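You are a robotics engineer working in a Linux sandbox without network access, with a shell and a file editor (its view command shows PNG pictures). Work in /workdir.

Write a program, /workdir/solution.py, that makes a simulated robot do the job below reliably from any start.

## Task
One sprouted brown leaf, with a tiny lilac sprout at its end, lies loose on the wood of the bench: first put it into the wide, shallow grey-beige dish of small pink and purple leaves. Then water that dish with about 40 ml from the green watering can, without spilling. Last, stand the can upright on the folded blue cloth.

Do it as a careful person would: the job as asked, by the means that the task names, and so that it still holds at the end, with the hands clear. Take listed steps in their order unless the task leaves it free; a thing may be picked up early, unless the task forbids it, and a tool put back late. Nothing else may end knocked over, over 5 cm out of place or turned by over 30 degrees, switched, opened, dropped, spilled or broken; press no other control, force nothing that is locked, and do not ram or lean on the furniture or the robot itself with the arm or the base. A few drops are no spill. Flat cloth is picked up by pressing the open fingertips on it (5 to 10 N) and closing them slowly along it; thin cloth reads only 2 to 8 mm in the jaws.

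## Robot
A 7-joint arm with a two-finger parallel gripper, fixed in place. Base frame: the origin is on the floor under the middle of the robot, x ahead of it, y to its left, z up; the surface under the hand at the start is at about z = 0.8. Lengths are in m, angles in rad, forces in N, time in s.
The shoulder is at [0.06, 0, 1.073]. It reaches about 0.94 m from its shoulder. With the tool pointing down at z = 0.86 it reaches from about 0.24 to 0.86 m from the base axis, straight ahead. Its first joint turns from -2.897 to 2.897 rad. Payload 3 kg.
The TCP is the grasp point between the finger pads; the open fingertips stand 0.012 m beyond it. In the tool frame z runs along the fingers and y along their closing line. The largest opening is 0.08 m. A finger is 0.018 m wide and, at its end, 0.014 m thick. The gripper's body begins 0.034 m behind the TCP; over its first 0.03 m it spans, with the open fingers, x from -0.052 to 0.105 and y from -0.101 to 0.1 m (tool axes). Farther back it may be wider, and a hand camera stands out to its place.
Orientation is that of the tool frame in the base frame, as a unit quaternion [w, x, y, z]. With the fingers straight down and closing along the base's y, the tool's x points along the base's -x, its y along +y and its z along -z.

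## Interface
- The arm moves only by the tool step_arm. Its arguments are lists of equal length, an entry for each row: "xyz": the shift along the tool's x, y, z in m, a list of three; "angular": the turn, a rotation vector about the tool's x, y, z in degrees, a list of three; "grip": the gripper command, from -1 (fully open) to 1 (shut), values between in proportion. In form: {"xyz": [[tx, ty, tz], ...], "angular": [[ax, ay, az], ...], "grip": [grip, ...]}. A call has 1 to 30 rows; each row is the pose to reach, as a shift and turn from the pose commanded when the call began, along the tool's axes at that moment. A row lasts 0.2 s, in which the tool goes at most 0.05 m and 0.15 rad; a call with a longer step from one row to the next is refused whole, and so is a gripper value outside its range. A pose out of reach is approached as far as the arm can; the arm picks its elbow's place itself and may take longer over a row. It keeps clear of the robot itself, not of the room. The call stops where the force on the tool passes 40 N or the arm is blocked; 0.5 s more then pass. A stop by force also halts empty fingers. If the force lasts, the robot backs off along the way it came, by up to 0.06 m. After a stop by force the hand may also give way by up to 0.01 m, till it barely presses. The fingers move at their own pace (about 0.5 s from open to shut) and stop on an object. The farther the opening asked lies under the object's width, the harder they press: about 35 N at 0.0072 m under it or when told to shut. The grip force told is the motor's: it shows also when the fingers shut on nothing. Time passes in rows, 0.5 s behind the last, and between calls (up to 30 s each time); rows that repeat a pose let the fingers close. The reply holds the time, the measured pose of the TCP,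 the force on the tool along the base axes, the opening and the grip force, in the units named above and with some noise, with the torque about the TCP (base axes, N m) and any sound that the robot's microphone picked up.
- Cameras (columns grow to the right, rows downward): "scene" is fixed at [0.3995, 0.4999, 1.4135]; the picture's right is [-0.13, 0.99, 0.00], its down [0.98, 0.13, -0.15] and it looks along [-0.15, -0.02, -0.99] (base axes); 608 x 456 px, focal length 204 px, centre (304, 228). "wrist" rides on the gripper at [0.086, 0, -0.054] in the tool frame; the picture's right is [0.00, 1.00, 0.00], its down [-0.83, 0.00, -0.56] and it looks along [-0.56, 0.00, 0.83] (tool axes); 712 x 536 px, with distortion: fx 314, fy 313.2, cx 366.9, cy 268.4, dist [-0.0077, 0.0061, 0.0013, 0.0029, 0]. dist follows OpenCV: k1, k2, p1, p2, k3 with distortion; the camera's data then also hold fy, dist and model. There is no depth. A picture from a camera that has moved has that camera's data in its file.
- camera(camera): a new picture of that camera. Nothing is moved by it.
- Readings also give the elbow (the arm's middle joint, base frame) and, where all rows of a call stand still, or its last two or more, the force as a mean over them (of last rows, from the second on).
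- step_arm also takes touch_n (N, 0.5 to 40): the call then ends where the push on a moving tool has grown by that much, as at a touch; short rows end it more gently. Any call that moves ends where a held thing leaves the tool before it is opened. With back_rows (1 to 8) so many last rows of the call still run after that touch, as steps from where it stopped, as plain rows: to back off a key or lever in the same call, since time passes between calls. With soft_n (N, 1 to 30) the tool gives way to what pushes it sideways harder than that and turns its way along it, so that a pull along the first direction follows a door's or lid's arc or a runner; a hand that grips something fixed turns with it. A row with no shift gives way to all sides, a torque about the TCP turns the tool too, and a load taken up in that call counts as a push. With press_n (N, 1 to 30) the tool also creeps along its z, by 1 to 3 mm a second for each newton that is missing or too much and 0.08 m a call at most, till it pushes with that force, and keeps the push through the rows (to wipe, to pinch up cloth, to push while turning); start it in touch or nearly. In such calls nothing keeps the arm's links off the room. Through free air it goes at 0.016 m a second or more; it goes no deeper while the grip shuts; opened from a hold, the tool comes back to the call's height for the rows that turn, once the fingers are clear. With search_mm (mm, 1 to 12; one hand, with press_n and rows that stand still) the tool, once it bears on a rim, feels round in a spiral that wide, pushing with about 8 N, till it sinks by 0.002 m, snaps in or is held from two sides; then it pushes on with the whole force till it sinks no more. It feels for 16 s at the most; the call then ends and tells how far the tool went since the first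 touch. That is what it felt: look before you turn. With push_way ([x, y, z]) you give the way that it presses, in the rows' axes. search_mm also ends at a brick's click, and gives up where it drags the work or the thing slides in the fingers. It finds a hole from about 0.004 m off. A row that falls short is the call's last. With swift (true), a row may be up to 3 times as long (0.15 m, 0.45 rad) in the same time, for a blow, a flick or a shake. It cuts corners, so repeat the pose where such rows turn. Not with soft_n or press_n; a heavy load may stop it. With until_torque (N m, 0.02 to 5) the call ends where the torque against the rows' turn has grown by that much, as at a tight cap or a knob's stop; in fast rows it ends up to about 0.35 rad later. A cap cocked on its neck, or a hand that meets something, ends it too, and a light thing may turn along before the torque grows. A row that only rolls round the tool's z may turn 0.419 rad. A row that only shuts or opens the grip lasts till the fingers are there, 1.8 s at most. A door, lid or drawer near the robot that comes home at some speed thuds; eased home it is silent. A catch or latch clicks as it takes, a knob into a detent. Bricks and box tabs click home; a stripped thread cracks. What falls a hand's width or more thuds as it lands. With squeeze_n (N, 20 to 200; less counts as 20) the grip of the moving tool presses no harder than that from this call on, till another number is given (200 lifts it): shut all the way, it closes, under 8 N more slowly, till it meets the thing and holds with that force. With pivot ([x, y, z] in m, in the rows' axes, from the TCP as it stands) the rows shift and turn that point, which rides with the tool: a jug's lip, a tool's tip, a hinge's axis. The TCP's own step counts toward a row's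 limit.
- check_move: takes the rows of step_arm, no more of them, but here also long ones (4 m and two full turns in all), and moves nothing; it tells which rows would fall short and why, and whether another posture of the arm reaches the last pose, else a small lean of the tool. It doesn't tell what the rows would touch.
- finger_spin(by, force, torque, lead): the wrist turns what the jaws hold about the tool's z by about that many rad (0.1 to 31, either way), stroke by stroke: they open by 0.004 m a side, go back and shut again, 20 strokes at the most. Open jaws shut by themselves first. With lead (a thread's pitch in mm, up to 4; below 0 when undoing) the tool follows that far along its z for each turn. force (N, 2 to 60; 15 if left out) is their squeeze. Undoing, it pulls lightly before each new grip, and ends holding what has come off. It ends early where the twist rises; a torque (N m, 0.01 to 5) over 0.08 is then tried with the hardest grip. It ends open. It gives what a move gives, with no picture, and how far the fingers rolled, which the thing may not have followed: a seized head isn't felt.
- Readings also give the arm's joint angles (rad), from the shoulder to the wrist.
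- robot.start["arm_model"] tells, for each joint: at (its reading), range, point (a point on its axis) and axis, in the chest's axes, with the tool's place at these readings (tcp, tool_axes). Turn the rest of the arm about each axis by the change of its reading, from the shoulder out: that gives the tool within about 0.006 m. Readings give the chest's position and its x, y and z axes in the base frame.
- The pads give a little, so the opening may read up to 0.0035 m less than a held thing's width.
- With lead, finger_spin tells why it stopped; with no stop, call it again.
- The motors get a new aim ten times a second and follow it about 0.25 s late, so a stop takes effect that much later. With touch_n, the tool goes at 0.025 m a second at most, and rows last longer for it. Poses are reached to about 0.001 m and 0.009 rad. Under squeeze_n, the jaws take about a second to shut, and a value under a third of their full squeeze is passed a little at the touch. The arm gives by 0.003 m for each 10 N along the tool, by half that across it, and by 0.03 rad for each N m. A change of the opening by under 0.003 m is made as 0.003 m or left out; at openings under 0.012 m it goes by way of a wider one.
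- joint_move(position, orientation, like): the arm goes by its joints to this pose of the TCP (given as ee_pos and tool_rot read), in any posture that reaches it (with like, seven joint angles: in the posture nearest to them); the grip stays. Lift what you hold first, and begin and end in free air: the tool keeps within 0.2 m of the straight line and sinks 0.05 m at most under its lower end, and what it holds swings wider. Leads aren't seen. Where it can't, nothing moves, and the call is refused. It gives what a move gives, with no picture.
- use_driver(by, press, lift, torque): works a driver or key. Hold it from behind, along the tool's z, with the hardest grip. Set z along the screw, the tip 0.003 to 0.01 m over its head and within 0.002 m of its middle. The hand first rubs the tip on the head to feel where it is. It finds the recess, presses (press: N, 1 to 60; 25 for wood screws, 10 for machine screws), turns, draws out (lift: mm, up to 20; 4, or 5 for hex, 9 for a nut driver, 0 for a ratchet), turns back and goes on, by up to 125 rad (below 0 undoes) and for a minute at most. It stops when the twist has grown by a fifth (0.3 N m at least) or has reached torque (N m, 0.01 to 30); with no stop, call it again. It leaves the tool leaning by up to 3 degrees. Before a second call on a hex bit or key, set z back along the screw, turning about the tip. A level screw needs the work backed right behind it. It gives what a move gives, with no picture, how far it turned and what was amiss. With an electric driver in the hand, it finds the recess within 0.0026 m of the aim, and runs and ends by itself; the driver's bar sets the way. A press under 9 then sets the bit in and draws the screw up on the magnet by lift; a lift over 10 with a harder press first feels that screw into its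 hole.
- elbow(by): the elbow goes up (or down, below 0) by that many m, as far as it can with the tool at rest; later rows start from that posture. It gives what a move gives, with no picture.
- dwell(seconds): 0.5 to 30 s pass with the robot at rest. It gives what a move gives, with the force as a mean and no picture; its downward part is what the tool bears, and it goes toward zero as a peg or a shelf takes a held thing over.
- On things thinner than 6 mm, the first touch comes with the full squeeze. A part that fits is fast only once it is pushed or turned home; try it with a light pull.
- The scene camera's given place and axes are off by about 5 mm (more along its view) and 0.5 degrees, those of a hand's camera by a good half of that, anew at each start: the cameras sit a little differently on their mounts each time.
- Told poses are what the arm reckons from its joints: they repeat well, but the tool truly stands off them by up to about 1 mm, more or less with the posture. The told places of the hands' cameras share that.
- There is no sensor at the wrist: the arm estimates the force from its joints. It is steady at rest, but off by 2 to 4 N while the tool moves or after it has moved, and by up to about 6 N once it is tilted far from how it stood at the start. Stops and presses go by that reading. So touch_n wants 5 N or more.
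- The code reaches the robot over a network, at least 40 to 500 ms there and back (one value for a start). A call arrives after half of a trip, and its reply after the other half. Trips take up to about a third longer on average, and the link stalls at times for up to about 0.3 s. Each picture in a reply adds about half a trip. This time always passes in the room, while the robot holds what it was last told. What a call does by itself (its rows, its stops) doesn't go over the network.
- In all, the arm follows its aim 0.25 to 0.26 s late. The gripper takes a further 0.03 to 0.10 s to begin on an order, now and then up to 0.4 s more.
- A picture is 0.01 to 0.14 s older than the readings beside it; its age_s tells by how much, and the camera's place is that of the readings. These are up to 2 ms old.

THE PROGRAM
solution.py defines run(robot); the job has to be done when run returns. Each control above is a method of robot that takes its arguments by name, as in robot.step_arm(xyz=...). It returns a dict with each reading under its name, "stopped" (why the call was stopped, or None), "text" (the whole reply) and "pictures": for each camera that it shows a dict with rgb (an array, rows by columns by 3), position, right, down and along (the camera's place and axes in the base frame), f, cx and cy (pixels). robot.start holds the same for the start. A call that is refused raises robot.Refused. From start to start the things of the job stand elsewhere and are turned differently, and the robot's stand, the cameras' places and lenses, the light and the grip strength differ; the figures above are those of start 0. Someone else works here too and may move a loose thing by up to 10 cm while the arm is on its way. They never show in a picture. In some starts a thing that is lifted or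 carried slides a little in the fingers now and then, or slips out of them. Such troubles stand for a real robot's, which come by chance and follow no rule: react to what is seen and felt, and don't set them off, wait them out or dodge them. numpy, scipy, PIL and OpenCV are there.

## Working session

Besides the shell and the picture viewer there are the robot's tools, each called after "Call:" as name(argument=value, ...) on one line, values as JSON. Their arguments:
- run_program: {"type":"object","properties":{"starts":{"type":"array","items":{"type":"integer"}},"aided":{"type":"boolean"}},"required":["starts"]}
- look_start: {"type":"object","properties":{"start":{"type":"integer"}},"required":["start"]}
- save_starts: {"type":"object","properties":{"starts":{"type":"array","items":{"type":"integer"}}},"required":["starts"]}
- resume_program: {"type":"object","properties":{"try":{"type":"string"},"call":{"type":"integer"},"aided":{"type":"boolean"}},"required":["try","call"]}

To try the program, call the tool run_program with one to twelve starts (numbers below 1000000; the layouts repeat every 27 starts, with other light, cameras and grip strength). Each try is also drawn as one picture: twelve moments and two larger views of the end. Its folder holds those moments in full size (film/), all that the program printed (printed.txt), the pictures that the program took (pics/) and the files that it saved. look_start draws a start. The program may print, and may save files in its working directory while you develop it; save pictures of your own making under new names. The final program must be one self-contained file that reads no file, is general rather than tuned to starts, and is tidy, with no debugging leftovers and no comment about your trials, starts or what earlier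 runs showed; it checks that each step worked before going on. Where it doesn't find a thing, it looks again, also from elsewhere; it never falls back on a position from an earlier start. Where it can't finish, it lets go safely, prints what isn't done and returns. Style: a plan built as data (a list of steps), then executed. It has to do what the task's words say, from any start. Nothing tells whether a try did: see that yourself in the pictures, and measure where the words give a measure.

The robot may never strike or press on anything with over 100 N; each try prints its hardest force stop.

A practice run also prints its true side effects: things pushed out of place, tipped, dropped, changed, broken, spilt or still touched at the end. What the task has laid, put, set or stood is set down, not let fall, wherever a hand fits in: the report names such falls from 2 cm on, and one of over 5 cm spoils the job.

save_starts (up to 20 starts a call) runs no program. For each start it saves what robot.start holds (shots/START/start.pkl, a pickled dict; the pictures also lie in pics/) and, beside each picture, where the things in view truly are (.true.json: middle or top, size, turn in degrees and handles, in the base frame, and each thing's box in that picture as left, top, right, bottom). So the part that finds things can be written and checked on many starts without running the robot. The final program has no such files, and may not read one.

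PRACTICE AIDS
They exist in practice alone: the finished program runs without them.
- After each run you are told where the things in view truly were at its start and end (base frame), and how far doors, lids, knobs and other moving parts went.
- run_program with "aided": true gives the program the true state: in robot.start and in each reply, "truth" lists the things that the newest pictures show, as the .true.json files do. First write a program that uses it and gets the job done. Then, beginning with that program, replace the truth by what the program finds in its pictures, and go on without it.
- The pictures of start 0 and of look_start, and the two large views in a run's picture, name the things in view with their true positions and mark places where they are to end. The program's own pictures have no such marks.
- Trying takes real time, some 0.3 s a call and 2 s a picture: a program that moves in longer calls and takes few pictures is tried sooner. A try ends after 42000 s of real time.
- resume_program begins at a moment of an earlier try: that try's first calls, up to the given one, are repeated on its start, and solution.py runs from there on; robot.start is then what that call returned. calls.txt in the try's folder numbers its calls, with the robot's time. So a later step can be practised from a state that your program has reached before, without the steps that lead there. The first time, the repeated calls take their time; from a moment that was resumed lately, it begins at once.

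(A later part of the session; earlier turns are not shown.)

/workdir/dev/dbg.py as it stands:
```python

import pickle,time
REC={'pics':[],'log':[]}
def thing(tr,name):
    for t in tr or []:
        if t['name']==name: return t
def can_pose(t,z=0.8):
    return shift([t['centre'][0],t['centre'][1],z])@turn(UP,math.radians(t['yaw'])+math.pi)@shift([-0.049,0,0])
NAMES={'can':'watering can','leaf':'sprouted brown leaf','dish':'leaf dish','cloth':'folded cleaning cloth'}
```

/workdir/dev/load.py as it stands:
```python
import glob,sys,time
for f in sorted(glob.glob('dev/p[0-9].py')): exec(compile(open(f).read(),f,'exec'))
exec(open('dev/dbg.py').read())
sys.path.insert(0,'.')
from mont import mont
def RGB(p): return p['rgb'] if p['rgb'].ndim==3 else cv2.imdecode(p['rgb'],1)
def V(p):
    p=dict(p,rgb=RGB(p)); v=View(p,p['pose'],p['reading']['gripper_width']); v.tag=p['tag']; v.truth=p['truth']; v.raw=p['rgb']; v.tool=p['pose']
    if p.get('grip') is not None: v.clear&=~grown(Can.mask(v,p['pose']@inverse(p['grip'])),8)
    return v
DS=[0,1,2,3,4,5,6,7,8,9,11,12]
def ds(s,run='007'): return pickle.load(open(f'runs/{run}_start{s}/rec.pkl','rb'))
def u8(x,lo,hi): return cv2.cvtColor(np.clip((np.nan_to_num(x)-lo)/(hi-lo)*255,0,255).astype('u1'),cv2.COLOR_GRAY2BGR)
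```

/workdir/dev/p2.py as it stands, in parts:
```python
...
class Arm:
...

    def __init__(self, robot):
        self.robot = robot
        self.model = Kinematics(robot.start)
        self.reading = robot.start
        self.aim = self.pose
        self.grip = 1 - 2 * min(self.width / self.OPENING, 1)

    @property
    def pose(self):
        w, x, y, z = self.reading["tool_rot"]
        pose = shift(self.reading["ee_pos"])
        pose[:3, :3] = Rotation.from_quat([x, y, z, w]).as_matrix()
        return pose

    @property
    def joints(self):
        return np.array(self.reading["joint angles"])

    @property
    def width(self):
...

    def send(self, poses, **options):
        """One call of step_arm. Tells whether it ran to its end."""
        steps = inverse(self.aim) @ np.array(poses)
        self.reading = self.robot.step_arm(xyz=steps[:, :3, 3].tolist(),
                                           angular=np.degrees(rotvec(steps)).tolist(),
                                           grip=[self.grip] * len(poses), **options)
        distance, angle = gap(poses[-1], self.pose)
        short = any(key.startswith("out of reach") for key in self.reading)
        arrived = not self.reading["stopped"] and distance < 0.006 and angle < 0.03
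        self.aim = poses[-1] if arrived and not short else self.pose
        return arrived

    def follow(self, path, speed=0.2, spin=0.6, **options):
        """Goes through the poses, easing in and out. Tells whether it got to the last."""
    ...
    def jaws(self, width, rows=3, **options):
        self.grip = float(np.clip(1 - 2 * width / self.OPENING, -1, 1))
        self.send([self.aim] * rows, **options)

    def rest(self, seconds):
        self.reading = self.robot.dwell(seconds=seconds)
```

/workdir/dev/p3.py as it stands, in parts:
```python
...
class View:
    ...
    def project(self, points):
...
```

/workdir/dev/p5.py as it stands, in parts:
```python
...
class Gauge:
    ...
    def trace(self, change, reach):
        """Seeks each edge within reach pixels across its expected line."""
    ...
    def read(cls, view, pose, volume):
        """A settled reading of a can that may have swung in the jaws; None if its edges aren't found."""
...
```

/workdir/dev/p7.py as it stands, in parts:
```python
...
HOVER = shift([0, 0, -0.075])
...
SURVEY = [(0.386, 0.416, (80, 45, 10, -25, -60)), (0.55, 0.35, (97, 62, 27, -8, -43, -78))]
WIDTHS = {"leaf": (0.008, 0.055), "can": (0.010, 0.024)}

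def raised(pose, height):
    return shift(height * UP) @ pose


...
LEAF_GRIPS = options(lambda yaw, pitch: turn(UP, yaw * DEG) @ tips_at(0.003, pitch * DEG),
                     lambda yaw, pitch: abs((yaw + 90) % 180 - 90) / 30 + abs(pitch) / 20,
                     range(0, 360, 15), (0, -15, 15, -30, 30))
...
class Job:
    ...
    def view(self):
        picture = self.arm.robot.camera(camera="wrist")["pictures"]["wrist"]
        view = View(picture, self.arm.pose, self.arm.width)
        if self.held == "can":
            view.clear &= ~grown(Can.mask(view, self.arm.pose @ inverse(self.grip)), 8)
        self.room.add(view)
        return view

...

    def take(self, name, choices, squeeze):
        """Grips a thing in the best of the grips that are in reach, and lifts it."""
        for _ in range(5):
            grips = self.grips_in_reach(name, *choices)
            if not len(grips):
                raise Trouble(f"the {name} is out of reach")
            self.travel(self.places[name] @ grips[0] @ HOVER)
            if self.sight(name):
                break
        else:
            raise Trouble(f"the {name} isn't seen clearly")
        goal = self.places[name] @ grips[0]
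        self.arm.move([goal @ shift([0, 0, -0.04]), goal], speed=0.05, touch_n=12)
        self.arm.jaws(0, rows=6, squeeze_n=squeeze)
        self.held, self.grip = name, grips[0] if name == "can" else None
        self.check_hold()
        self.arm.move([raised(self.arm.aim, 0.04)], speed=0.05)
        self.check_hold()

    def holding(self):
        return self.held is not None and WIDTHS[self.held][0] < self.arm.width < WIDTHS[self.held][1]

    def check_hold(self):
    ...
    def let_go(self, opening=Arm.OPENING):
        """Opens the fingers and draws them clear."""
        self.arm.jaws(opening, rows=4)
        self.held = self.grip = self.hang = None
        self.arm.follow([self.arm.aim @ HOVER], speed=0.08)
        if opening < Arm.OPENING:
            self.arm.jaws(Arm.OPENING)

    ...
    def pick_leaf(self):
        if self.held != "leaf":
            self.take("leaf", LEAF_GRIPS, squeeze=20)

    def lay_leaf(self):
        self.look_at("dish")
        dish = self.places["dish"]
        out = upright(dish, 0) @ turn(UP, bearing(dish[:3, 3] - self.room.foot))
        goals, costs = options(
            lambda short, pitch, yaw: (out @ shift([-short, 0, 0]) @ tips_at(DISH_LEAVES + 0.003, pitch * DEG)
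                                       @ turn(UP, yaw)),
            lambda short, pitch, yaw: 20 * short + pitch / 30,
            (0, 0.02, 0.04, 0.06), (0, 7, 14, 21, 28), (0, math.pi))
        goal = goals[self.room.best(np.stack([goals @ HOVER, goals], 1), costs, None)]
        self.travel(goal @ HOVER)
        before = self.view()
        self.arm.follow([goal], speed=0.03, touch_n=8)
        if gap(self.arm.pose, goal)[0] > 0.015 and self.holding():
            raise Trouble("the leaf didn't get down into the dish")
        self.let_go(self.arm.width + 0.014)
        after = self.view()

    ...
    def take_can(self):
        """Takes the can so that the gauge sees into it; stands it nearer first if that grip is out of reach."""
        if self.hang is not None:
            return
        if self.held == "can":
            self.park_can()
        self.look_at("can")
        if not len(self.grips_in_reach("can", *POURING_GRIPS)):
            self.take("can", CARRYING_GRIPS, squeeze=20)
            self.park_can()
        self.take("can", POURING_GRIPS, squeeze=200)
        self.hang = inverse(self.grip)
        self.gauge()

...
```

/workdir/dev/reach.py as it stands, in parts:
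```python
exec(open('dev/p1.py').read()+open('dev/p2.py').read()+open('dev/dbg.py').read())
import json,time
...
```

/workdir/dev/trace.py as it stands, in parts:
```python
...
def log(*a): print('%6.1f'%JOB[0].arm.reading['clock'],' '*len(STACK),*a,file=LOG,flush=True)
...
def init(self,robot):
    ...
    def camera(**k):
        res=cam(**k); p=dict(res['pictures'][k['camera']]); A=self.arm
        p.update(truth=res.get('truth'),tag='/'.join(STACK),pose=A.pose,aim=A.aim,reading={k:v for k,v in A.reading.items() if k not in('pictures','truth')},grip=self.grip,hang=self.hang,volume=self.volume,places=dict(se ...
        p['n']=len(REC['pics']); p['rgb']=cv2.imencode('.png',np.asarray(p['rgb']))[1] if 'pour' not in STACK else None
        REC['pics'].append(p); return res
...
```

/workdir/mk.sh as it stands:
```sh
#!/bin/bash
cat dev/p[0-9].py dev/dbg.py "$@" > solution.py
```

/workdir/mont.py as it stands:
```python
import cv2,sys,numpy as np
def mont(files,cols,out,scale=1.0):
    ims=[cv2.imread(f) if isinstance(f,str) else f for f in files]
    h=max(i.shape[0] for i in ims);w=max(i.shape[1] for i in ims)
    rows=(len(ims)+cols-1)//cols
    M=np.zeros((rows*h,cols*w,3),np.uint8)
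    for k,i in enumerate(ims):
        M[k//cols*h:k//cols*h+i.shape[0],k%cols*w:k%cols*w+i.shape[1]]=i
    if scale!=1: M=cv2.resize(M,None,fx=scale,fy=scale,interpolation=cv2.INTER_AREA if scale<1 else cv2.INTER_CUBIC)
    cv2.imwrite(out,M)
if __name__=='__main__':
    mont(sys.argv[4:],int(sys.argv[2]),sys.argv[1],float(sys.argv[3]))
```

View /workdir/v/a.png

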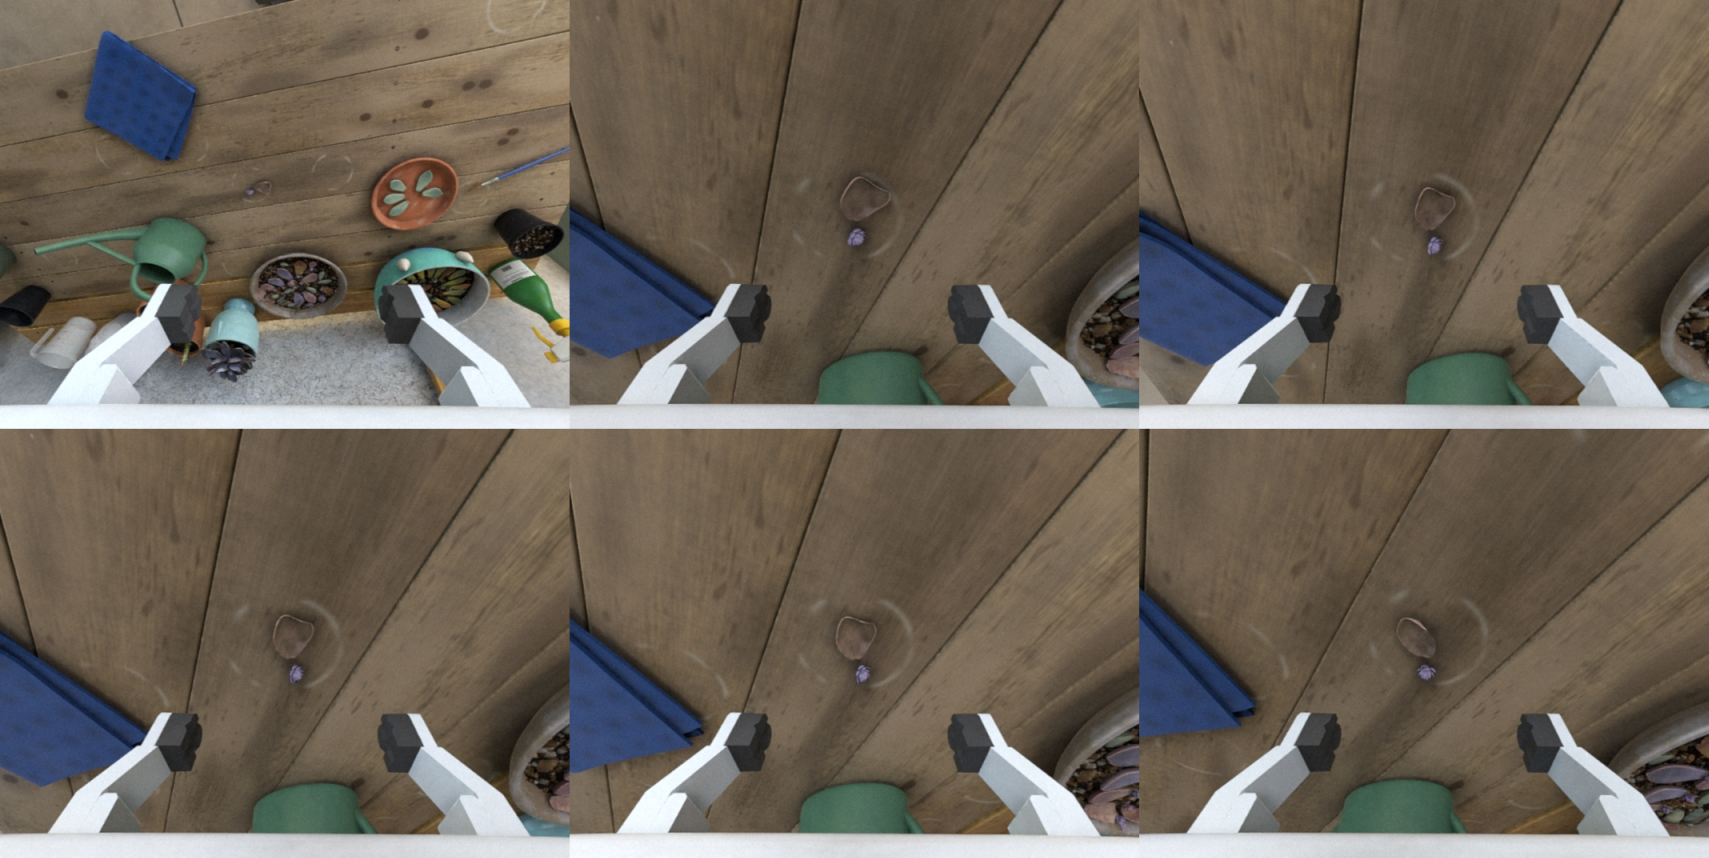

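```bash
cd /workdir && cat > dev/t5.py <<'E'
exec(open('dev/load.py').read())
d=ds(3,'010'); ims=[]
for p in d['pics']:
    t=thing(p['truth'],NAMES['leaf']); print(t)
    v=V(p); u,w=v.project(np.array(t['centre'])).astype(int)
    ims.append(cv2.resize(v.raw[w-55:w+55,u-55:u+55,::-1],None,fx=3,fy=3,interpolation=cv2.INTER_CUBIC))
for s in DS[:6]:
    d=ds(s); t=d['seen'][NAMES['leaf']]; print(s,t['size'],t['yaw'],t['tilt'],t['foot_top_z'])
    for p in d['pics']:
        if p['tag']=='leaf':
            v=V(p); u,w=v.project(np.array(t['centre'])).astype(int)
            ims.append(cv2.resize(v.raw[w-33:w+33,u-33:u+33,::-1],None,fx=5,fy=5,interpolation=cv2.INTER_CUBIC))
mont(ims,6,'v/a.png',0.9)
E
python3 dev/t5.py; cat runs/010_start3/calls.txt | head -12
```

```text
{'name': 'sprouted brown leaf', 'centre': [0.227, 0.524, 0.809], 'size': [0.048, 0.045, 0.021], 'yaw': 52.0, 'tilt': 42, 'foot_top_z': [0.779, 0.838]}
{'name': 'sprouted brown leaf', 'centre': [0.227, 0.524, 0.809], 'size': [0.048, 0.045, 0.021], 'yaw': 52.0, 'tilt': 42, 'foot_top_z': [0.779, 0.838]}
{'name': 'sprouted brown leaf', 'centre': [0.233, 0.524, 0.809], 'size': [0.048, 0.045, 0.021], 'yaw': 59.0, 'tilt': 41, 'foot_top_z': [0.779, 0.838]}
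{'name': 'sprouted brown leaf', 'centre': [0.235, 0.522, 0.808], 'size': [0.048, 0.045, 0.021], 'yaw': 67.0, 'tilt': 40, 'foot_top_z': [0.779, 0.837]}
{'name': 'sprouted brown leaf', 'centre': [0.239, 0.518, 0.808], 'size': [0.048, 0.045, 0.021], 'yaw': 78.0, 'tilt': 40, 'foot_top_z': [0.779, 0.837]}
{'name': 'sprouted brown leaf', 'centre': [0.247, 0.512, 0.809], 'size': [0.048, 0.045, 0.021], 'yaw': 91.0, 'tilt': 5, 'foot_top_z': [0.796, 0.822]}
0 [0.048, 0.045, 0.021] -132.0 42 [0.779, 0.838]
1 [0.048, 0.045, 0.021] 52.0 42 [0.779, 0.838]
2 [0.048, 0.045, 0.021] 21.0 42 [0.779, 0.838]
3 [0.048, 0.045, 0.021] 52.0 42 [0.779, 0.838]
4 [0.048, 0.045, 0.021] -139.0 42 [0.779, 0.838]
5 [0.048, 0.045, 0.021] 132.0 42 [0.779, 0.838]
1 3.9 s step_arm
2 4.1 s camera
3 8.4 s step_arm
4 8.7 s camera
5 12.9 s step_arm
6 17.2 s step_arm
7 20.0 s step_arm
8 22.5 s step_arm
9 24.0 s step_arm
10 24.2 s camera
11 28.4 s step_arm
12 31.7 s step_arm
```

View /workdir/v/a.png

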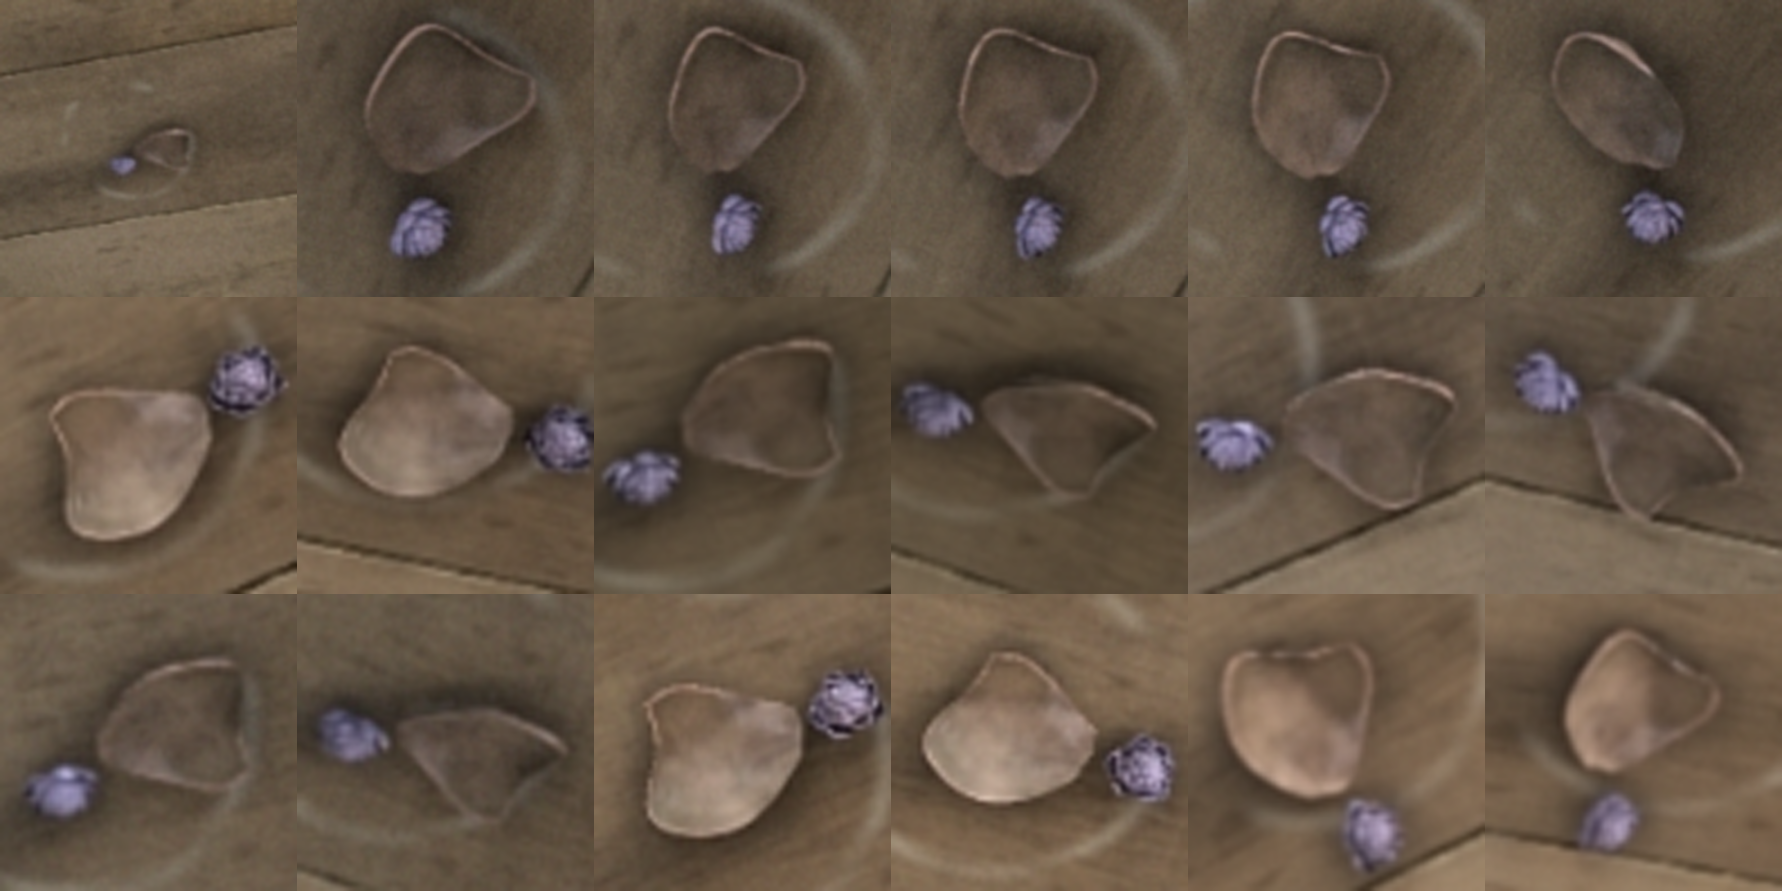

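```bash
cd /workdir && python3 - <<'E'
s=open('dev/p2.py').read()
s=s.replace("        self.aim = self.pose\n","")
s=s.replace('''        short = any(key.startswith("out of reach") for key in self.reading)
        arrived = not self.reading["stopped"] and distance < 0.006 and angle < 0.03
        self.aim = poses[-1] if arrived and not short else self.pose
        return arrived
''','''        return not self.reading["stopped"] and distance < 0.008 and angle < 0.04
''')
s=s.replace("self.aim","self.pose")
open('dev/p2.py','w').write(s)
for f in ('dev/p6.py','dev/p7.py'):
    s=open(f).read().replace("arm.aim","arm.pose"); open(f,'w').write(s)
s=open('dev/trace.py').read().replace("aim=A.aim,",""); open('dev/trace.py','w').write(s)
E
cat > dev/e6.py <<'E'

def _run(robot):
    J=Job(robot); A=J.arm
    def lf():
        J.view(); t=thing(REC['pics'][-1]['truth'],NAMES['leaf']); return t and (t['centre'],t['yaw'],t['tilt'])
    A.jaws(0.048); log(A.reading['text'])
    for w in np.arange(0.0449,0.01,-0.0031):
        A.jaws(w,rows=3); f=A.reading['gripper_force']; A.rest(1.0)
        log('ask %.4f got %.4f force'%(w,A.width),f,A.reading['gripper_force'],A.reading['ft_force'],lf())
        if A.width<0.036:
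            P=A.pose; ok=A.follow([raised(P,0.015)],speed=0.03); log('   lifted',ok,A.width,A.reading['gripper_force'],lf()); A.follow([P],speed=0.03)
        if A.reading['gripper_force']>4: break
    A.jaws(0.06); A.follow([A.pose@HOVER]); log(lf())
E
./mk.sh dev/trace.py dev/e6.py
```

```text
(no output)
```

Call:
resume_program(try="010_start3", call=5, aided=true)

```text
start 3: the program ran to its end; ended at 64 s after 40 calls; force stops 0; side effects: none; picture: runs/011_start3/film.png
truly, at the start (base frame, m): sprouted brown leaf middle [0.227, 0.524, 0.809], turned 52.0 degrees; leaf dish middle [0.194, 0.825, 0.819], turned 0.0 degrees; watering can middle [0.49, 0.584, 0.894], turned 141.0 degrees; folded cleaning cloth middle [0.386, 0.328, 0.81], turned -134.0 degrees; bare green leaf middle [0.215, 0.738, 0.821], turned 0.0 degrees; callused leaf middle [-0.061, 0.567, 0.809], turned 0.0 degrees; sprouted shrivelled leaf middle [0.177, 0.758, 0.823], turned 0.0 degrees; sprouted pink leaf middle [0.146, 0.754, 0.824], turned 0.0 degrees; callused leaf middle [-0.053, 0.596, 0.81], turned 0.0 degrees; bare shrivelled leaf middle [0.263, 0.765, 0.82], turned 3.0 degrees; sprouted purple leaf middle [0.218, 0.776, 0.823], turned 0.0 degrees; callused leaf middle [-0.066, 0.624, 0.808], turned 0.0 degrees; wide clay saucer middle [-0.09, 0.595, 0.811], turned 0.0 degrees
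truly, at the end (base frame, m): sprouted brown leaf middle [0.23, 0.52, 0.809], turned 60.0 degrees; leaf dish middle [0.194, 0.825, 0.819], turned 0.0 degrees; watering can middle [0.49, 0.584, 0.894], turned 141.0 degrees; folded cleaning cloth middle [0.386, 0.328, 0.81], turned -134.0 degrees; bare green leaf middle [0.215, 0.738, 0.821], turned 0.0 degrees; sprouted shrivelled leaf middle [0.177, 0.758, 0.823], turned 0.0 degrees; sprouted pink leaf middle [0.146, 0.754, 0.824], turned 0.0 degrees; bare shrivelled leaf middle [0.263, 0.765, 0.82], turned 3.0 degrees; sprouted purple leaf middle [0.218, 0.776, 0.823], turned 0.0 degrees; sprouted purple leaf middle [0.247, 0.802, 0.823], turned 0.0 degrees; sprouted pink leaf middle [0.164, 0.798, 0.824], turned 0.0 degrees; callused leaf middle [-0.061, 0.567, 0.809], turned 0.0 degrees; bare green leaf middle [0.127, 0.794, 0.821], turned 0.0 degrees; callused leaf middle [-0.053, 0.596, 0.81], turned 0.0 degrees; sprouted pink leaf middle [0.208, 0.816, 0.824], turned 0.0 degrees; sprouted pink leaf middle [0.272, 0.816, 0.823], turned 0.0 degrees
```

```bash
cd /workdir && cat runs/011_start3/log.txt; python3 mont.py v/a.png 4 0.65 $(ls runs/011_start3/pics/*wrist.png | tail -8)
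```

```text
  14.4  clock: 14.4
ee_pos: [0.224, 0.5187, 0.8154]
tool_rot: [0.0, -0.138, 0.99, 0.0]
ft_force: [0.6, 0.7, 1.3]
mean force: [0.54, 0.69, 1.27]
moment: [-0.12, 0.25, 0.09]
gripper_width: 0.0479
gripper_force: 0.1
joint angles: [1.363, 0.431, -0.091, 2.236, 0.08, 0.476, 0.93]
elbow: [0.11, 0.2009, 1.326]
joints allow a turn about the tool's z of: [1.745, -5.236]
chest position: [0.0001, -0.0001, 1.073]
chest axes: [[1.0, 0.0, 0.0], [0.0, 1.0, 0.0], [0.0, 0.0, 1.0]]
  17.4  ask 0.0449 got 0.0450 force 0.0 0.0 [0.5, 0.8, 1.3] ([0.228, 0.523, 0.809], 53.0, 42)
  20.8  ask 0.0418 got 0.0421 force 0.0 0.2 [0.4, 0.7, 1.2] ([0.228, 0.522, 0.809], 55.0, 42)
  24.2  ask 0.0387 got 0.0389 force 0.0 0.1 [0.5, 0.7, 1.2] ([0.229, 0.521, 0.809], 57.0, 42)
  27.6  ask 0.0356 got 0.0360 force 0.1 0.1 [0.5, 0.5, 1.2] ([0.23, 0.52, 0.809], 58.0, 42)
  31.0  ask 0.0325 got 0.0320 force 0.2 0.2 [0.5, 0.6, 1.2] ([0.23, 0.519, 0.809], 60.0, 41)
  33.4     lifted True 0.032 0.2 ([0.23, 0.519, 0.823], 60.0, 41)
  37.6  send False {} z 0.8155 aim 0.8154 w 0.0295 1.6 F [2.0, -0.1, 0.2] stopped in row 3: the held thing left the tool; the commanded pose is now the measured one 
  39.3  ask 0.0294 got 0.0295 force 1.6 1.4 [2.0, -0.2, 0.3] ([0.23, 0.519, 0.809], 60.0, 41)
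  41.7     lifted True 0.0295 1.2 ([0.23, 0.519, 0.824], 60.0, 41)
  47.5  ask 0.0263 got 0.0266 force 3.8 3.6 [1.6, -0.3, 0.1] ([0.23, 0.52, 0.81], 60.0, 41)
  49.9     lifted True 0.0266 3.5 ([0.23, 0.52, 0.824], 60.0, 41)
  55.6  ask 0.0232 got 0.0241 force 5.7 5.4 [1.2, 0.5, 0.5] ([0.23, 0.52, 0.81], 60.0, 41)
  58.2     lifted True 0.0241 5.6 ([0.23, 0.52, 0.825], 60.0, 41)
  63.5  ([0.23, 0.52, 0.809], 60.0, 42)
```

View /workdir/v/a.png

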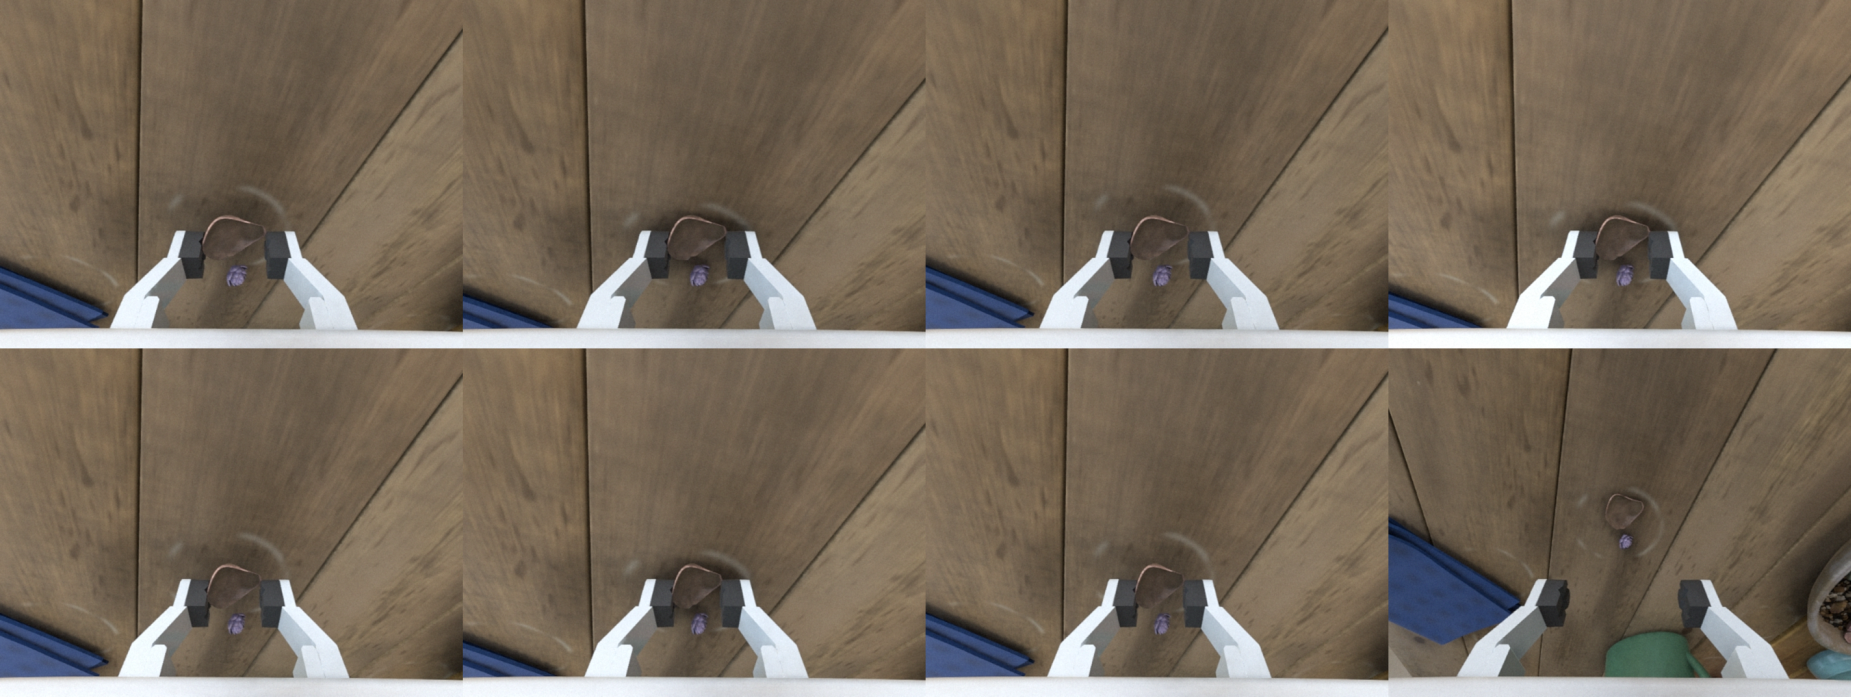

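```bash
cd /workdir && python3 - <<'E'
s=open('dev/p2.py').read()
s=s.replace('''    def send(self''','''    @property
    def squeeze(self):
        return self.reading["gripper_force"]

    def send(self''')
s=s.replace('''    def rest(self''','''    def pinch(self, widest, narrowest, force):
        """Closes the jaws in the smallest steps till they press with this force."""
        for width in np.arange(widest, narrowest, -0.0032):
            self.jaws(width)
            if self.squeeze > force:
                return

    def rest(self''')
open('dev/p2.py','w').write(s)
s=open('dev/p7.py').read()
s=s.replace('WIDTHS = {"leaf": (0.008, 0.055), "can": (0.010, 0.024)}','WIDTHS = {"leaf": (0.012, 0.052), "can": (0.010, 0.024)}')
s=s.replace("def take(self, name, choices, squeeze):","def take(self, name, choices, shut):")
s=s.replace("        self.arm.jaws(0, rows=6, squeeze_n=squeeze)\n","        shut()\n")
s=s.replace('''        return self.held is not None and WIDTHS[self.held][0] < self.arm.width < WIDTHS[self.held][1]
''','''        narrowest, widest = WIDTHS.get(self.held, (0, 0))
        return narrowest < self.arm.width < widest and self.arm.squeeze > 0.5
''')
s=s.replace('self.take("leaf", LEAF_GRIPS, squeeze=20)','self.take("leaf", LEAF_GRIPS, lambda: self.arm.pinch(0.05, 0.012, force=1.4))')
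s=s.replace('CARRYING_GRIPS, squeeze=20)','CARRYING_GRIPS, lambda: self.arm.jaws(0, rows=6, squeeze_n=20))')
s=s.replace('POURING_GRIPS, squeeze=200)','POURING_GRIPS, lambda: self.arm.jaws(0, rows=6, squeeze_n=200))')
s=s.replace("self.let_go(self.arm.width + 0.014)","self.let_go(self.arm.width + 0.018)")
open('dev/p7.py','w').write(s)
E
./mk.sh dev/trace.py
```

```text
(no output)
```

Call:
run_program(starts=[3], aided=true)

```text
start 3: the program ran to its end; ended at 410 s after 235 calls; force stops 0; side effects: none; picture: runs/012_start3/film.png
truly, at the start (base frame, m): sprouted brown leaf middle [0.227, 0.524, 0.809], turned 52.0 degrees; leaf dish middle [0.194, 0.825, 0.819], turned 0.0 degrees; watering can middle [0.49, 0.584, 0.894], turned 141.0 degrees; folded cleaning cloth middle [0.386, 0.328, 0.81], turned -134.0 degrees; bare green leaf middle [0.215, 0.738, 0.821], turned 0.0 degrees; callused leaf middle [-0.061, 0.567, 0.809], turned 0.0 degrees; sprouted shrivelled leaf middle [0.177, 0.758, 0.823], turned 0.0 degrees; sprouted pink leaf middle [0.146, 0.754, 0.824], turned 0.0 degrees; callused leaf middle [-0.053, 0.596, 0.81], turned 0.0 degrees; bare shrivelled leaf middle [0.263, 0.765, 0.82], turned 3.0 degrees; sprouted purple leaf middle [0.218, 0.776, 0.823], turned 0.0 degrees; callused leaf middle [-0.066, 0.624, 0.808], turned 0.0 degrees; wide clay saucer middle [-0.09, 0.595, 0.811], turned 0.0 degrees
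truly, at the end (base frame, m): sprouted brown leaf middle [0.205, 0.779, 0.832], turned 123.0 degrees; leaf dish middle [0.194, 0.825, 0.819], turned 0.0 degrees; watering can middle [0.319, 0.525, 0.894], turned 90.0 degrees; folded cleaning cloth middle [0.386, 0.328, 0.81], turned -134.0 degrees; bare shrivelled leaf middle [0.263, 0.765, 0.82], turned 2.0 degrees; bare green leaf middle [0.215, 0.738, 0.821], turned 0.0 degrees; sprouted purple leaf middle [0.218, 0.776, 0.823], turned 0.0 degrees; sprouted purple leaf middle [0.247, 0.802, 0.823], turned 0.0 degrees; sprouted shrivelled leaf middle [0.177, 0.758, 0.823], turned 0.0 degrees; sprouted pink leaf middle [0.272, 0.816, 0.823], turned 0.0 degrees; sprouted pink leaf middle [0.299, 0.84, 0.824], turned -3.0 degrees; sprouted pink leaf middle [0.146, 0.754, 0.824], turned 0.0 degrees; sprouted pink leaf middle [0.208, 0.816, 0.824], turned 0.0 degrees; bare green leaf middle [0.223, 0.838, 0.821], turned 0.0 degrees; bare green leaf middle [0.266, 0.859, 0.82], turned -1.0 degrees; sprouted pink leaf middle [0.285, 0.861, 0.823], turned 0.0 degrees
Poured 40 ml.
Trouble: the can doesn't hang as it should.
Trouble: the can doesn't hang as it should.
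Trouble: the can doesn't hang as it should.
Trouble: the can doesn't hang as it should.
Trouble: the can doesn't hang as it should.
Not done: stand the can on the cloth.
```

```bash
cd /workdir && cut -c1-170 runs/012_start3/log.txt | head -175
```

```text
   0.0  > survey dish leaf can cloth
   4.0   travel [80. 39. 42. 80.  0.  0.] route 0 cost 0.32 len 0.32 q [ 1.51 -0.55 -0.09  2.23 -0.04  1.45  0.04]
   4.0   find dish (0.194 0.823 0.800 h0) err [ 0. -2.] 0 
   4.0   find leaf (0.224 0.524 0.800 h-161) err [-2.  2.] 147 
   4.0   find can (0.452 0.618 0.800 h-40) err [-2.  2.] -1 share 0.84
   4.0   find cloth (0.379 0.334 0.820 h0) err [ 1. -9.] 134 
   4.0  > take leaf
   4.0   ranked 89 of 120 60 [0.15 0.25 0.63]
   8.5   travel [73. 55.  9. 19.  0.  0.] route 0 cost 0.43 len 0.43 q [ 1.39  0.28 -0.12  2.22  0.05  0.65  0.91]
   8.5   sight leaf True (0.224 0.519 0.800 h-164) err [-6. -1.] 144 
  12.9   send True {'touch_n': 12} z 0.8153 aim 0.8150 w 0.0799 0.0 F [0.9, 0.7, 1.4]  
  24.8  > look_at dish
  24.8   ranked 6 of 9 1 [0.31 0.65 0.7 ]
  28.6   travel [81. 71. 24. 81. -0. -1.] route 0 cost 0.35 len 0.35 q [ 1.32  0.56  0.13  1.36 -0.07  1.22  0.04]
  28.6   find dish False False 
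  31.9   travel [ 73.  70.  21. 116.   0. -14.] route 0 cost 0.16 len 0.16 q [ 1.04  0.44  0.23  1.7   0.1   0.84 -0.83]
  31.9   find dish (0.211 0.814 0.800 h0) err [ 17. -11.] 0 
  31.9  ranked 34 of 40 20 [3.52 3.62 3.81]
  35.4  travel [79. 79. 12. 79.  0.  0.] route 0 cost 0.20 len 0.20 q [ 1.36  1.    0.05  0.9  -0.04  1.24  0.01]
  40.1  send True {'touch_n': 8} z 0.8432 aim 0.8430 w 0.0292 1.5 F [0.6, 0.8, 0.0]  
  40.1  > let_go
  45.8  > survey dish can
  45.8  > look_at can
  45.8   ranked 9 of 9 1 [0.29 0.35 0.64]
  50.1   travel [55. 61. 34. 55. -0. -1.] route 0 cost 0.40 len 0.40 q [ 1.05  0.14 -0.11  1.72  0.02  1.27 -0.01]
  50.1   find can (0.457 0.615 0.800 h-39) err [4. 3.] 0 share 0.60
  50.1  ranked 3 of 3 0 [0.65 1.07 1.49]
  50.1  > take can
  50.1   ranked 3 of 3 0 [0.65 1.07 1.49]
  55.0   travel [ 62.  74.  25. 141.  -0.  15.] route 0 cost 0.36 len 0.36 q [ 1.12  0.73  0.04  1.05 -0.28  1.44 -1.27]
  55.0   sight can True (0.451 0.616 0.800 h-39) err [-2.  0.] 0 share 0.57
  59.4   send True {'touch_n': 12} z 0.9756 aim 0.9751 w 0.0799 0.1 F [0.8, 1.4, -0.1]  
  61.7   send True {'squeeze_n': 200} z 0.9755 aim 0.9756 w 0.0158 34.7 F [0.1, 1.9, 0.1]  
  64.2  gauge tilt -0.1 V 246.5  pitch 14.9 off [ 1. -0.  6.] Fz None
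  64.2  > look_at dish
  64.2   ranked 16 of 48 44 [0.08 0.09 0.1 ]
  68.8   travel [ 87.  62.  31. 150.  -0.  15.] route 0 cost 0.31 len 0.31 q [ 1.39  0.28  0.22  1.61 -0.28  1.42 -0.94]
  68.8   gauge tilt -0.3 V 240.5  pitch 14.8 off [ 2. -1.  7.] Fz None
  68.8   find dish (0.190 0.820 0.800 h0) err [-4. -5.] 0 
  68.8  ranked 28 of 36 21 [1.08 1.09 1.21]
  75.6  travel [ 81.  63.  25. 261.   0.  15.] route 0 cost 0.42 len 0.40 q [ 1.11  0.17  0.32  2.01 -0.07  0.72 -3.1 ]
  77.4  gauge tilt -0.4 V 246.0  pitch 14.5 off [ 3. -3.  7.] Fz -3.07
  80.4  tip 10.00 
  82.1  gauge tilt 9.8 V 244.2  pitch 14.6 off [ 3. -3.  7.] Fz -5.31
  85.1  tip 10.00 
  86.8  gauge tilt 19.8 V 243.8  pitch 14.9 off [ 2. -3.  7.] Fz -4.7
  89.9  tip 10.00 
  91.6  gauge tilt 30.1 V 247.3  pitch 15.1 off [ 1. -3.  7.] Fz -3.91
  93.4  tip 3.71 
  95.1  gauge tilt 34.0 V 243.4  pitch 15.1 off [ 1. -3.  7.] Fz -4.12
  97.2  gauge tilt 34.0 V 243.5  pitch 15.1 off [ 1. -2.  7.] Fz -4.1
  99.2  gauge tilt 33.9 V 243.3  pitch 15.1 off [ 1. -2.  7.] Fz -4.11
 101.3  gauge tilt 33.9 V 243.3  pitch 15.0 off [ 1. -2.  7.] Fz -4.11
 103.3  gauge tilt 33.8 V 242.8  pitch 14.9 off [ 2. -3.  7.] Fz -4.14
 103.3  gauge tilt 33.9 V 242.1  pitch 15.0 off [ 1. -3.  7.] Fz -4.14
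 105.4  tip 0.70 
 106.8  gauge tilt 34.4 V 244.9  pitch 14.9 off [ 1. -3.  7.] Fz -4.06
 108.8  gauge tilt 34.3 V 245.5  pitch 14.9 off [ 2. -3.  7.] Fz -3.99
 110.7  gauge tilt 34.3 V 244.1  pitch 14.9 off [ 2. -3.  7.] Fz -4.0
 112.3  tip 0.70 
 113.7  gauge tilt 35.1 V 245.7  pitch 15.0 off [ 2. -2.  7.] Fz -3.94
 115.6  gauge tilt 35.2 V 245.7  pitch 15.0 off [ 1. -2.  7.] Fz -3.92
 117.5  gauge tilt 35.2 V 245.5  pitch 15.0 off [ 2. -3.  7.] Fz -3.91
 119.1  tip 0.70 
 120.5  gauge tilt 35.8 V 244.7  pitch 14.9 off [ 2. -3.  7.] Fz -4.35
 122.4  gauge tilt 35.9 V 244.9  pitch 15.0 off [ 2. -3.  7.] Fz -4.39
 124.3  gauge tilt 35.9 V 245.3  pitch 15.0 off [ 1. -2.  7.] Fz -4.37
 126.0  tip 0.70 
 127.4  gauge tilt 36.7 V 238.8  pitch 14.9 off [ 2. -3.  7.] Fz -3.56
 129.3  gauge tilt 36.6 V 231.6  pitch 14.8 off [ 2. -3.  7.] Fz -3.49
 131.2  gauge tilt 36.6 V 224.8  pitch 14.9 off [ 2. -3.  7.] Fz -3.41
 133.1  gauge tilt 36.7 V 222.8  pitch 14.9 off [ 2. -3.  7.] Fz -3.39
 135.0  gauge tilt 36.7 V 222.6  pitch 14.9 off [ 2. -3.  7.] Fz -3.36
 137.0  gauge tilt 36.8 V 222.5  pitch 15.0 off [ 2. -3.  7.] Fz -3.33
 138.6  tip 0.43 
 140.0  gauge tilt 37.1 V 219.8  pitch 15.0 off [ 2. -2.  7.] Fz -3.16
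 141.9  gauge tilt 37.0 V 218.4  pitch 14.9 off [ 2. -3.  7.] Fz -3.14
 143.8  gauge tilt 37.0 V 218.6  pitch 14.9 off [ 2. -3.  7.] Fz -3.14
 145.4  tip 0.34 
 146.8  gauge tilt 36.9 V 217.7  pitch 14.8 off [ 2. -3.  7.] Fz -3.17
 148.7  gauge tilt 36.9 V 217.7  pitch 14.8 off [ 2. -3.  7.] Fz -3.12
 150.7  gauge tilt 36.9 V 217.9  pitch 14.8 off [ 2. -2.  7.] Fz -3.15
 152.3  tip 0.32 
 153.7  gauge tilt 37.4 V 210.2  pitch 14.7 off [ 2. -3.  7.] Fz -2.97
 155.6  gauge tilt 37.4 V 204.8  pitch 14.7 off [ 2. -3.  7.] Fz -2.88
 157.4  tip -4.00 
 158.9  gauge tilt 33.5 V 203.1  pitch 14.8 off [ 2. -2.  7.] Fz -4.49
 160.9  gauge tilt 33.5 V 203.1  pitch 14.8 off [ 2. -2.  7.] Fz -4.48
 162.9  gauge tilt 33.5 V 203.2  pitch 14.8 off [ 2. -2.  7.] Fz -4.48
 164.9  gauge tilt 33.5 V 203.0  pitch 14.8 off [ 2. -3.  7.] Fz -4.51
 164.9  gauge tilt 33.5 V 203.2  pitch 14.8 off [ 2. -2.  7.] Fz -4.51
 170.8  tip -33.52 
 170.8  > survey can cloth
 170.8  > look_at cloth
 170.8   ranked 44 of 48 7 [0.09 0.09 0.09]
 173.9   travel [ 73.  52.  31. 225.  -0.  15.] route 0 cost 0.21 len 0.20 q [ 1.05 -0.23  0.24  2.3  -0.1   0.84 -2.59]
 173.9   gauge tilt -0.9 V 200.1  pitch 14.1 off [ 4. -2.  7.] Fz None
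 173.9   find cloth (0.375 0.336 0.820 h0) err [  2. -13.] 134 
 173.9  > set_down
 173.9   ranked 33 of 36 1 [1.93 1.93 1.94]
 178.1   travel [ 51.  42.  25. 190.  -0.  14.] route 0 cost 0.28 len 0.28 q [ 0.82 -0.44  0.12  2.64 -0.17  0.77 -2.28]
 185.5    !! gauge the can doesn't hang as it should
 185.5  > recover
 186.6   tip -0.11 
 186.6  > survey can cloth
 186.6  > park_can
 186.6   > set_down
 186.6    ranked 304 of 408 205 [0.24 0.29 0.31]
 190.4    travel [ 68.  60.  23. 210.  -0.  14.] route 0 cost 0.26 len 0.26 q [ 0.93  0.13  0.29  2.09 -0.29  0.75 -2.26]
 196.6    send False {'touch_n': 7} z 0.9766 aim 0.9671 w 0.0158 33.4 F [1.0, 0.7, -1.3] stopped in row 17: the force on the tool changed by as much as was asked; the com
 196.6    > let_go
 201.0  > look_at can
 201.0   ranked 9 of 9 1 [0.4  0.52 0.68]
 207.2   travel [64. 55. 34. 64. -0. -1.] route 0 cost 0.53 len 0.53 q [ 0.85 -0.05  0.26  1.95  0.01  1.23 -0.01]
 207.2   find can (0.325 0.580 0.800 h30) err [6. 0.] 0 share 0.61
 207.2  ranked 3 of 3 0 [0.24 0.73 1.23]
 207.2  > take can
 207.2   ranked 3 of 3 0 [0.24 0.73 1.23]
 213.8   travel [ 69.  59.  25. 210.  -0.  15.] route 0 cost 0.53 len 0.53 q [ 0.84  0.06  0.4   2.12 -0.27  0.78 -2.25]
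 213.8   sight can True (0.317 0.577 0.800 h30) err [-2.  2.] -0 share 0.47
 218.3   send True {'touch_n': 12} z 0.9755 aim 0.9751 w 0.0799 0.0 F [1.6, 0.5, -0.3]  
 221.0   send True {'squeeze_n': 200} z 0.9758 aim 0.9755 w 0.0158 33.6 F [1.8, 0.0, -0.4]  
 223.5  gauge tilt -0.2 V 207.0  pitch 14.7 off [ 2. -1.  7.] Fz None
 223.5  > look_at cloth
 223.5   ranked 44 of 48 5 [0.06 0.06 0.07]
 226.6   travel [ 70.  57.  31. 210.  -0.  15.] route 0 cost 0.10 len 0.10 q [ 0.91 -0.06  0.34  2.1  -0.19  0.92 -2.32]
 226.6   gauge tilt 0.0 V 208.6  pitch 14.6 off [ 2. -2.  7.] Fz None
 226.6   find cloth (0.376 0.337 0.820 h0) err [  0. -14.] 134 
 226.6  > set_down
 226.6   ranked 33 of 36 1 [1.94 1.95 1.95]
 231.0   travel [ 51.  42.  25. 190.  -0.  15.] route 0 cost 0.26 len 0.26 q [ 0.77 -0.44  0.17  2.65 -0.15  0.74 -2.29]
 238.6    !! gauge the can doesn't hang as it should
 238.6  > recover
 239.7   tip 0.02 
 239.7  > survey can cloth
 239.7  > park_can
 239.7   > set_down
 239.7    ranked 307 of 408 205 [0.25 0.3  0.32]
 243.6    travel [ 68.  60.  23. 210.  -0.  15.] route 0 cost 0.26 len 0.26 q [ 0.88  0.13  0.34  2.09 -0.3   0.75 -2.24]
 249.8    send False {'touch_n': 7} z 0.9759 aim 0.9672 w 0.0158 33.9 F [1.0, -0.7, -0.2] stopped in row 17: the force on the tool changed by as much as was asked; the co
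 249.8    > let_go
 254.3  > look_at can
 254.3   ranked 9 of 9 1 [0.4  0.52 0.68]
 260.5   travel [64. 55. 34. 64. -0. -1.] route 0 cost 0.53 len 0.53 q [ 0.8  -0.06  0.3   1.95  0.02  1.23 -0.01]
 260.5   find can (0.328 0.585 0.800 h30) err [7. 3.] -0 share 0.94
 260.5  ranked 3 of 3 0 [0.24 0.73 1.23]
 260.5  > take can
 260.5   ranked 3 of 3 0 [0.24 0.73 1.23]
 267.2   travel [ 69.  60.  25. 210.  -0.  15.] route 0 cost 0.53 len 0.53 q [ 0.79  0.09  0.44  2.09 -0.29  0.79 -2.24]
 267.2   sight can True (0.320 0.578 0.800 h30) err [-3.  2.] -0 share 0.54
 271.5   send True {'touch_n': 12} z 0.9761 aim 0.9751 w 0.0796 0.0 F [1.9, -0.3, 0.1]  
 273.8   send True {'squeeze_n': 200} z 0.9762 aim 0.9761 w 0.0158 34.4 F [1.9, -0.6, 0.1]  
 276.4  gauge tilt -0.1 V 205.7  pitch 15.0 off [ 2. -2.  7.] Fz None
 276.4  > look_at cloth
 276.4   ranked 44 of 48 3 [0.06 0.06 0.08]
 279.4   travel [ 65.  61.  31. 195.  -0.  15.] route 0 cost 0.11 len 0.11 q [ 0.84  0.1   0.37  1.91 -0.29  1.   -2.07]
 279.4   gauge tilt 0.3 V 202.9  pitch 15.1 off [ 2. -1.  7.] Fz None
 279.4   find cloth (0.379 0.338 0.820 h0) err [ -3. -12.] 134 
 279.4  > set_down
 279.4   ranked 33 of 36 35 [1.96 1.96 1.96]
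 283.8   travel [ 52.  44.  25. 170.  -0.  15.] route 0 cost 0.25 len 0.25 q [ 0.72 -0.36  0.25  2.55 -0.21  0.83 -1.87]
 291.2    !! gauge the can doesn't hang as it should
 291.2  > recover
 292.3   tip 0.24 
 292.3  > survey can cloth
 292.3  > park_can
 292.3   > set_down
 292.3    ranked 308 of 408 204 [0.25 0.29 0.32]
 296.4    travel [ 69.  62.  23. 180.  -0.  15.] route 0 cost 0.26 len 0.26 q [ 0.85  0.24  0.44  1.92 -0.44  0.96 -1.62]
 302.5    send False {'touch_n': 7} z 0.9766 aim 0.9672 w 0.0158 34.0 F [2.4, -0.1, -2.1] stopped in row 16: the force on the tool changed by as much as was asked; the co
 302.5    > let_go
 306.9  > look_at can
 306.9   ranked 9 of 9 1 [0.35 0.46 0.63]
 312.3   travel [62. 53. 34. 62.  0. -1.] route 0 cost 0.44 len 0.44 q [ 0.73 -0.11  0.34  2.    0.04  1.22 -0.03]
 312.3   find can (0.329 0.575 0.800 h1) err [5. 0.] 1 share 0.67
```

```bash
cd /workdir && cat > dev/show.py <<'E'
exec(open('dev/load.py').read())
d=pickle.load(open(f'runs/{sys.argv[1]}/rec.pkl','rb'))
if len(sys.argv)==2: print([(p['n'],p['reading']['clock'],p['tag']) for p in d['pics'] if p['rgb'] is not None]); sys.exit()
ims=[]
for t in sys.argv[4:]:
    t,_,k=t.partition('+'); n=min(d['pics'],key=lambda p:abs(p['reading']['clock']-float(t)))['n']+int(k or 0); p=d['pics'][n]
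    im=RGB(p)[...,::-1].copy(); cv2.putText(im,'%d %.1f %s'%(n,p['reading']['clock'],p['tag']),(5,20),0,0.6,(0,255,255),2); ims.append(im)
mont(ims,int(sys.argv[2]),'v/a.png',float(sys.argv[3]))
E
python3 dev/show.py 012_start3 4 0.66 28.6 31.9 35.4 45.8 68.8 95.1 173.9 178.1
```

```text
(no output)
```

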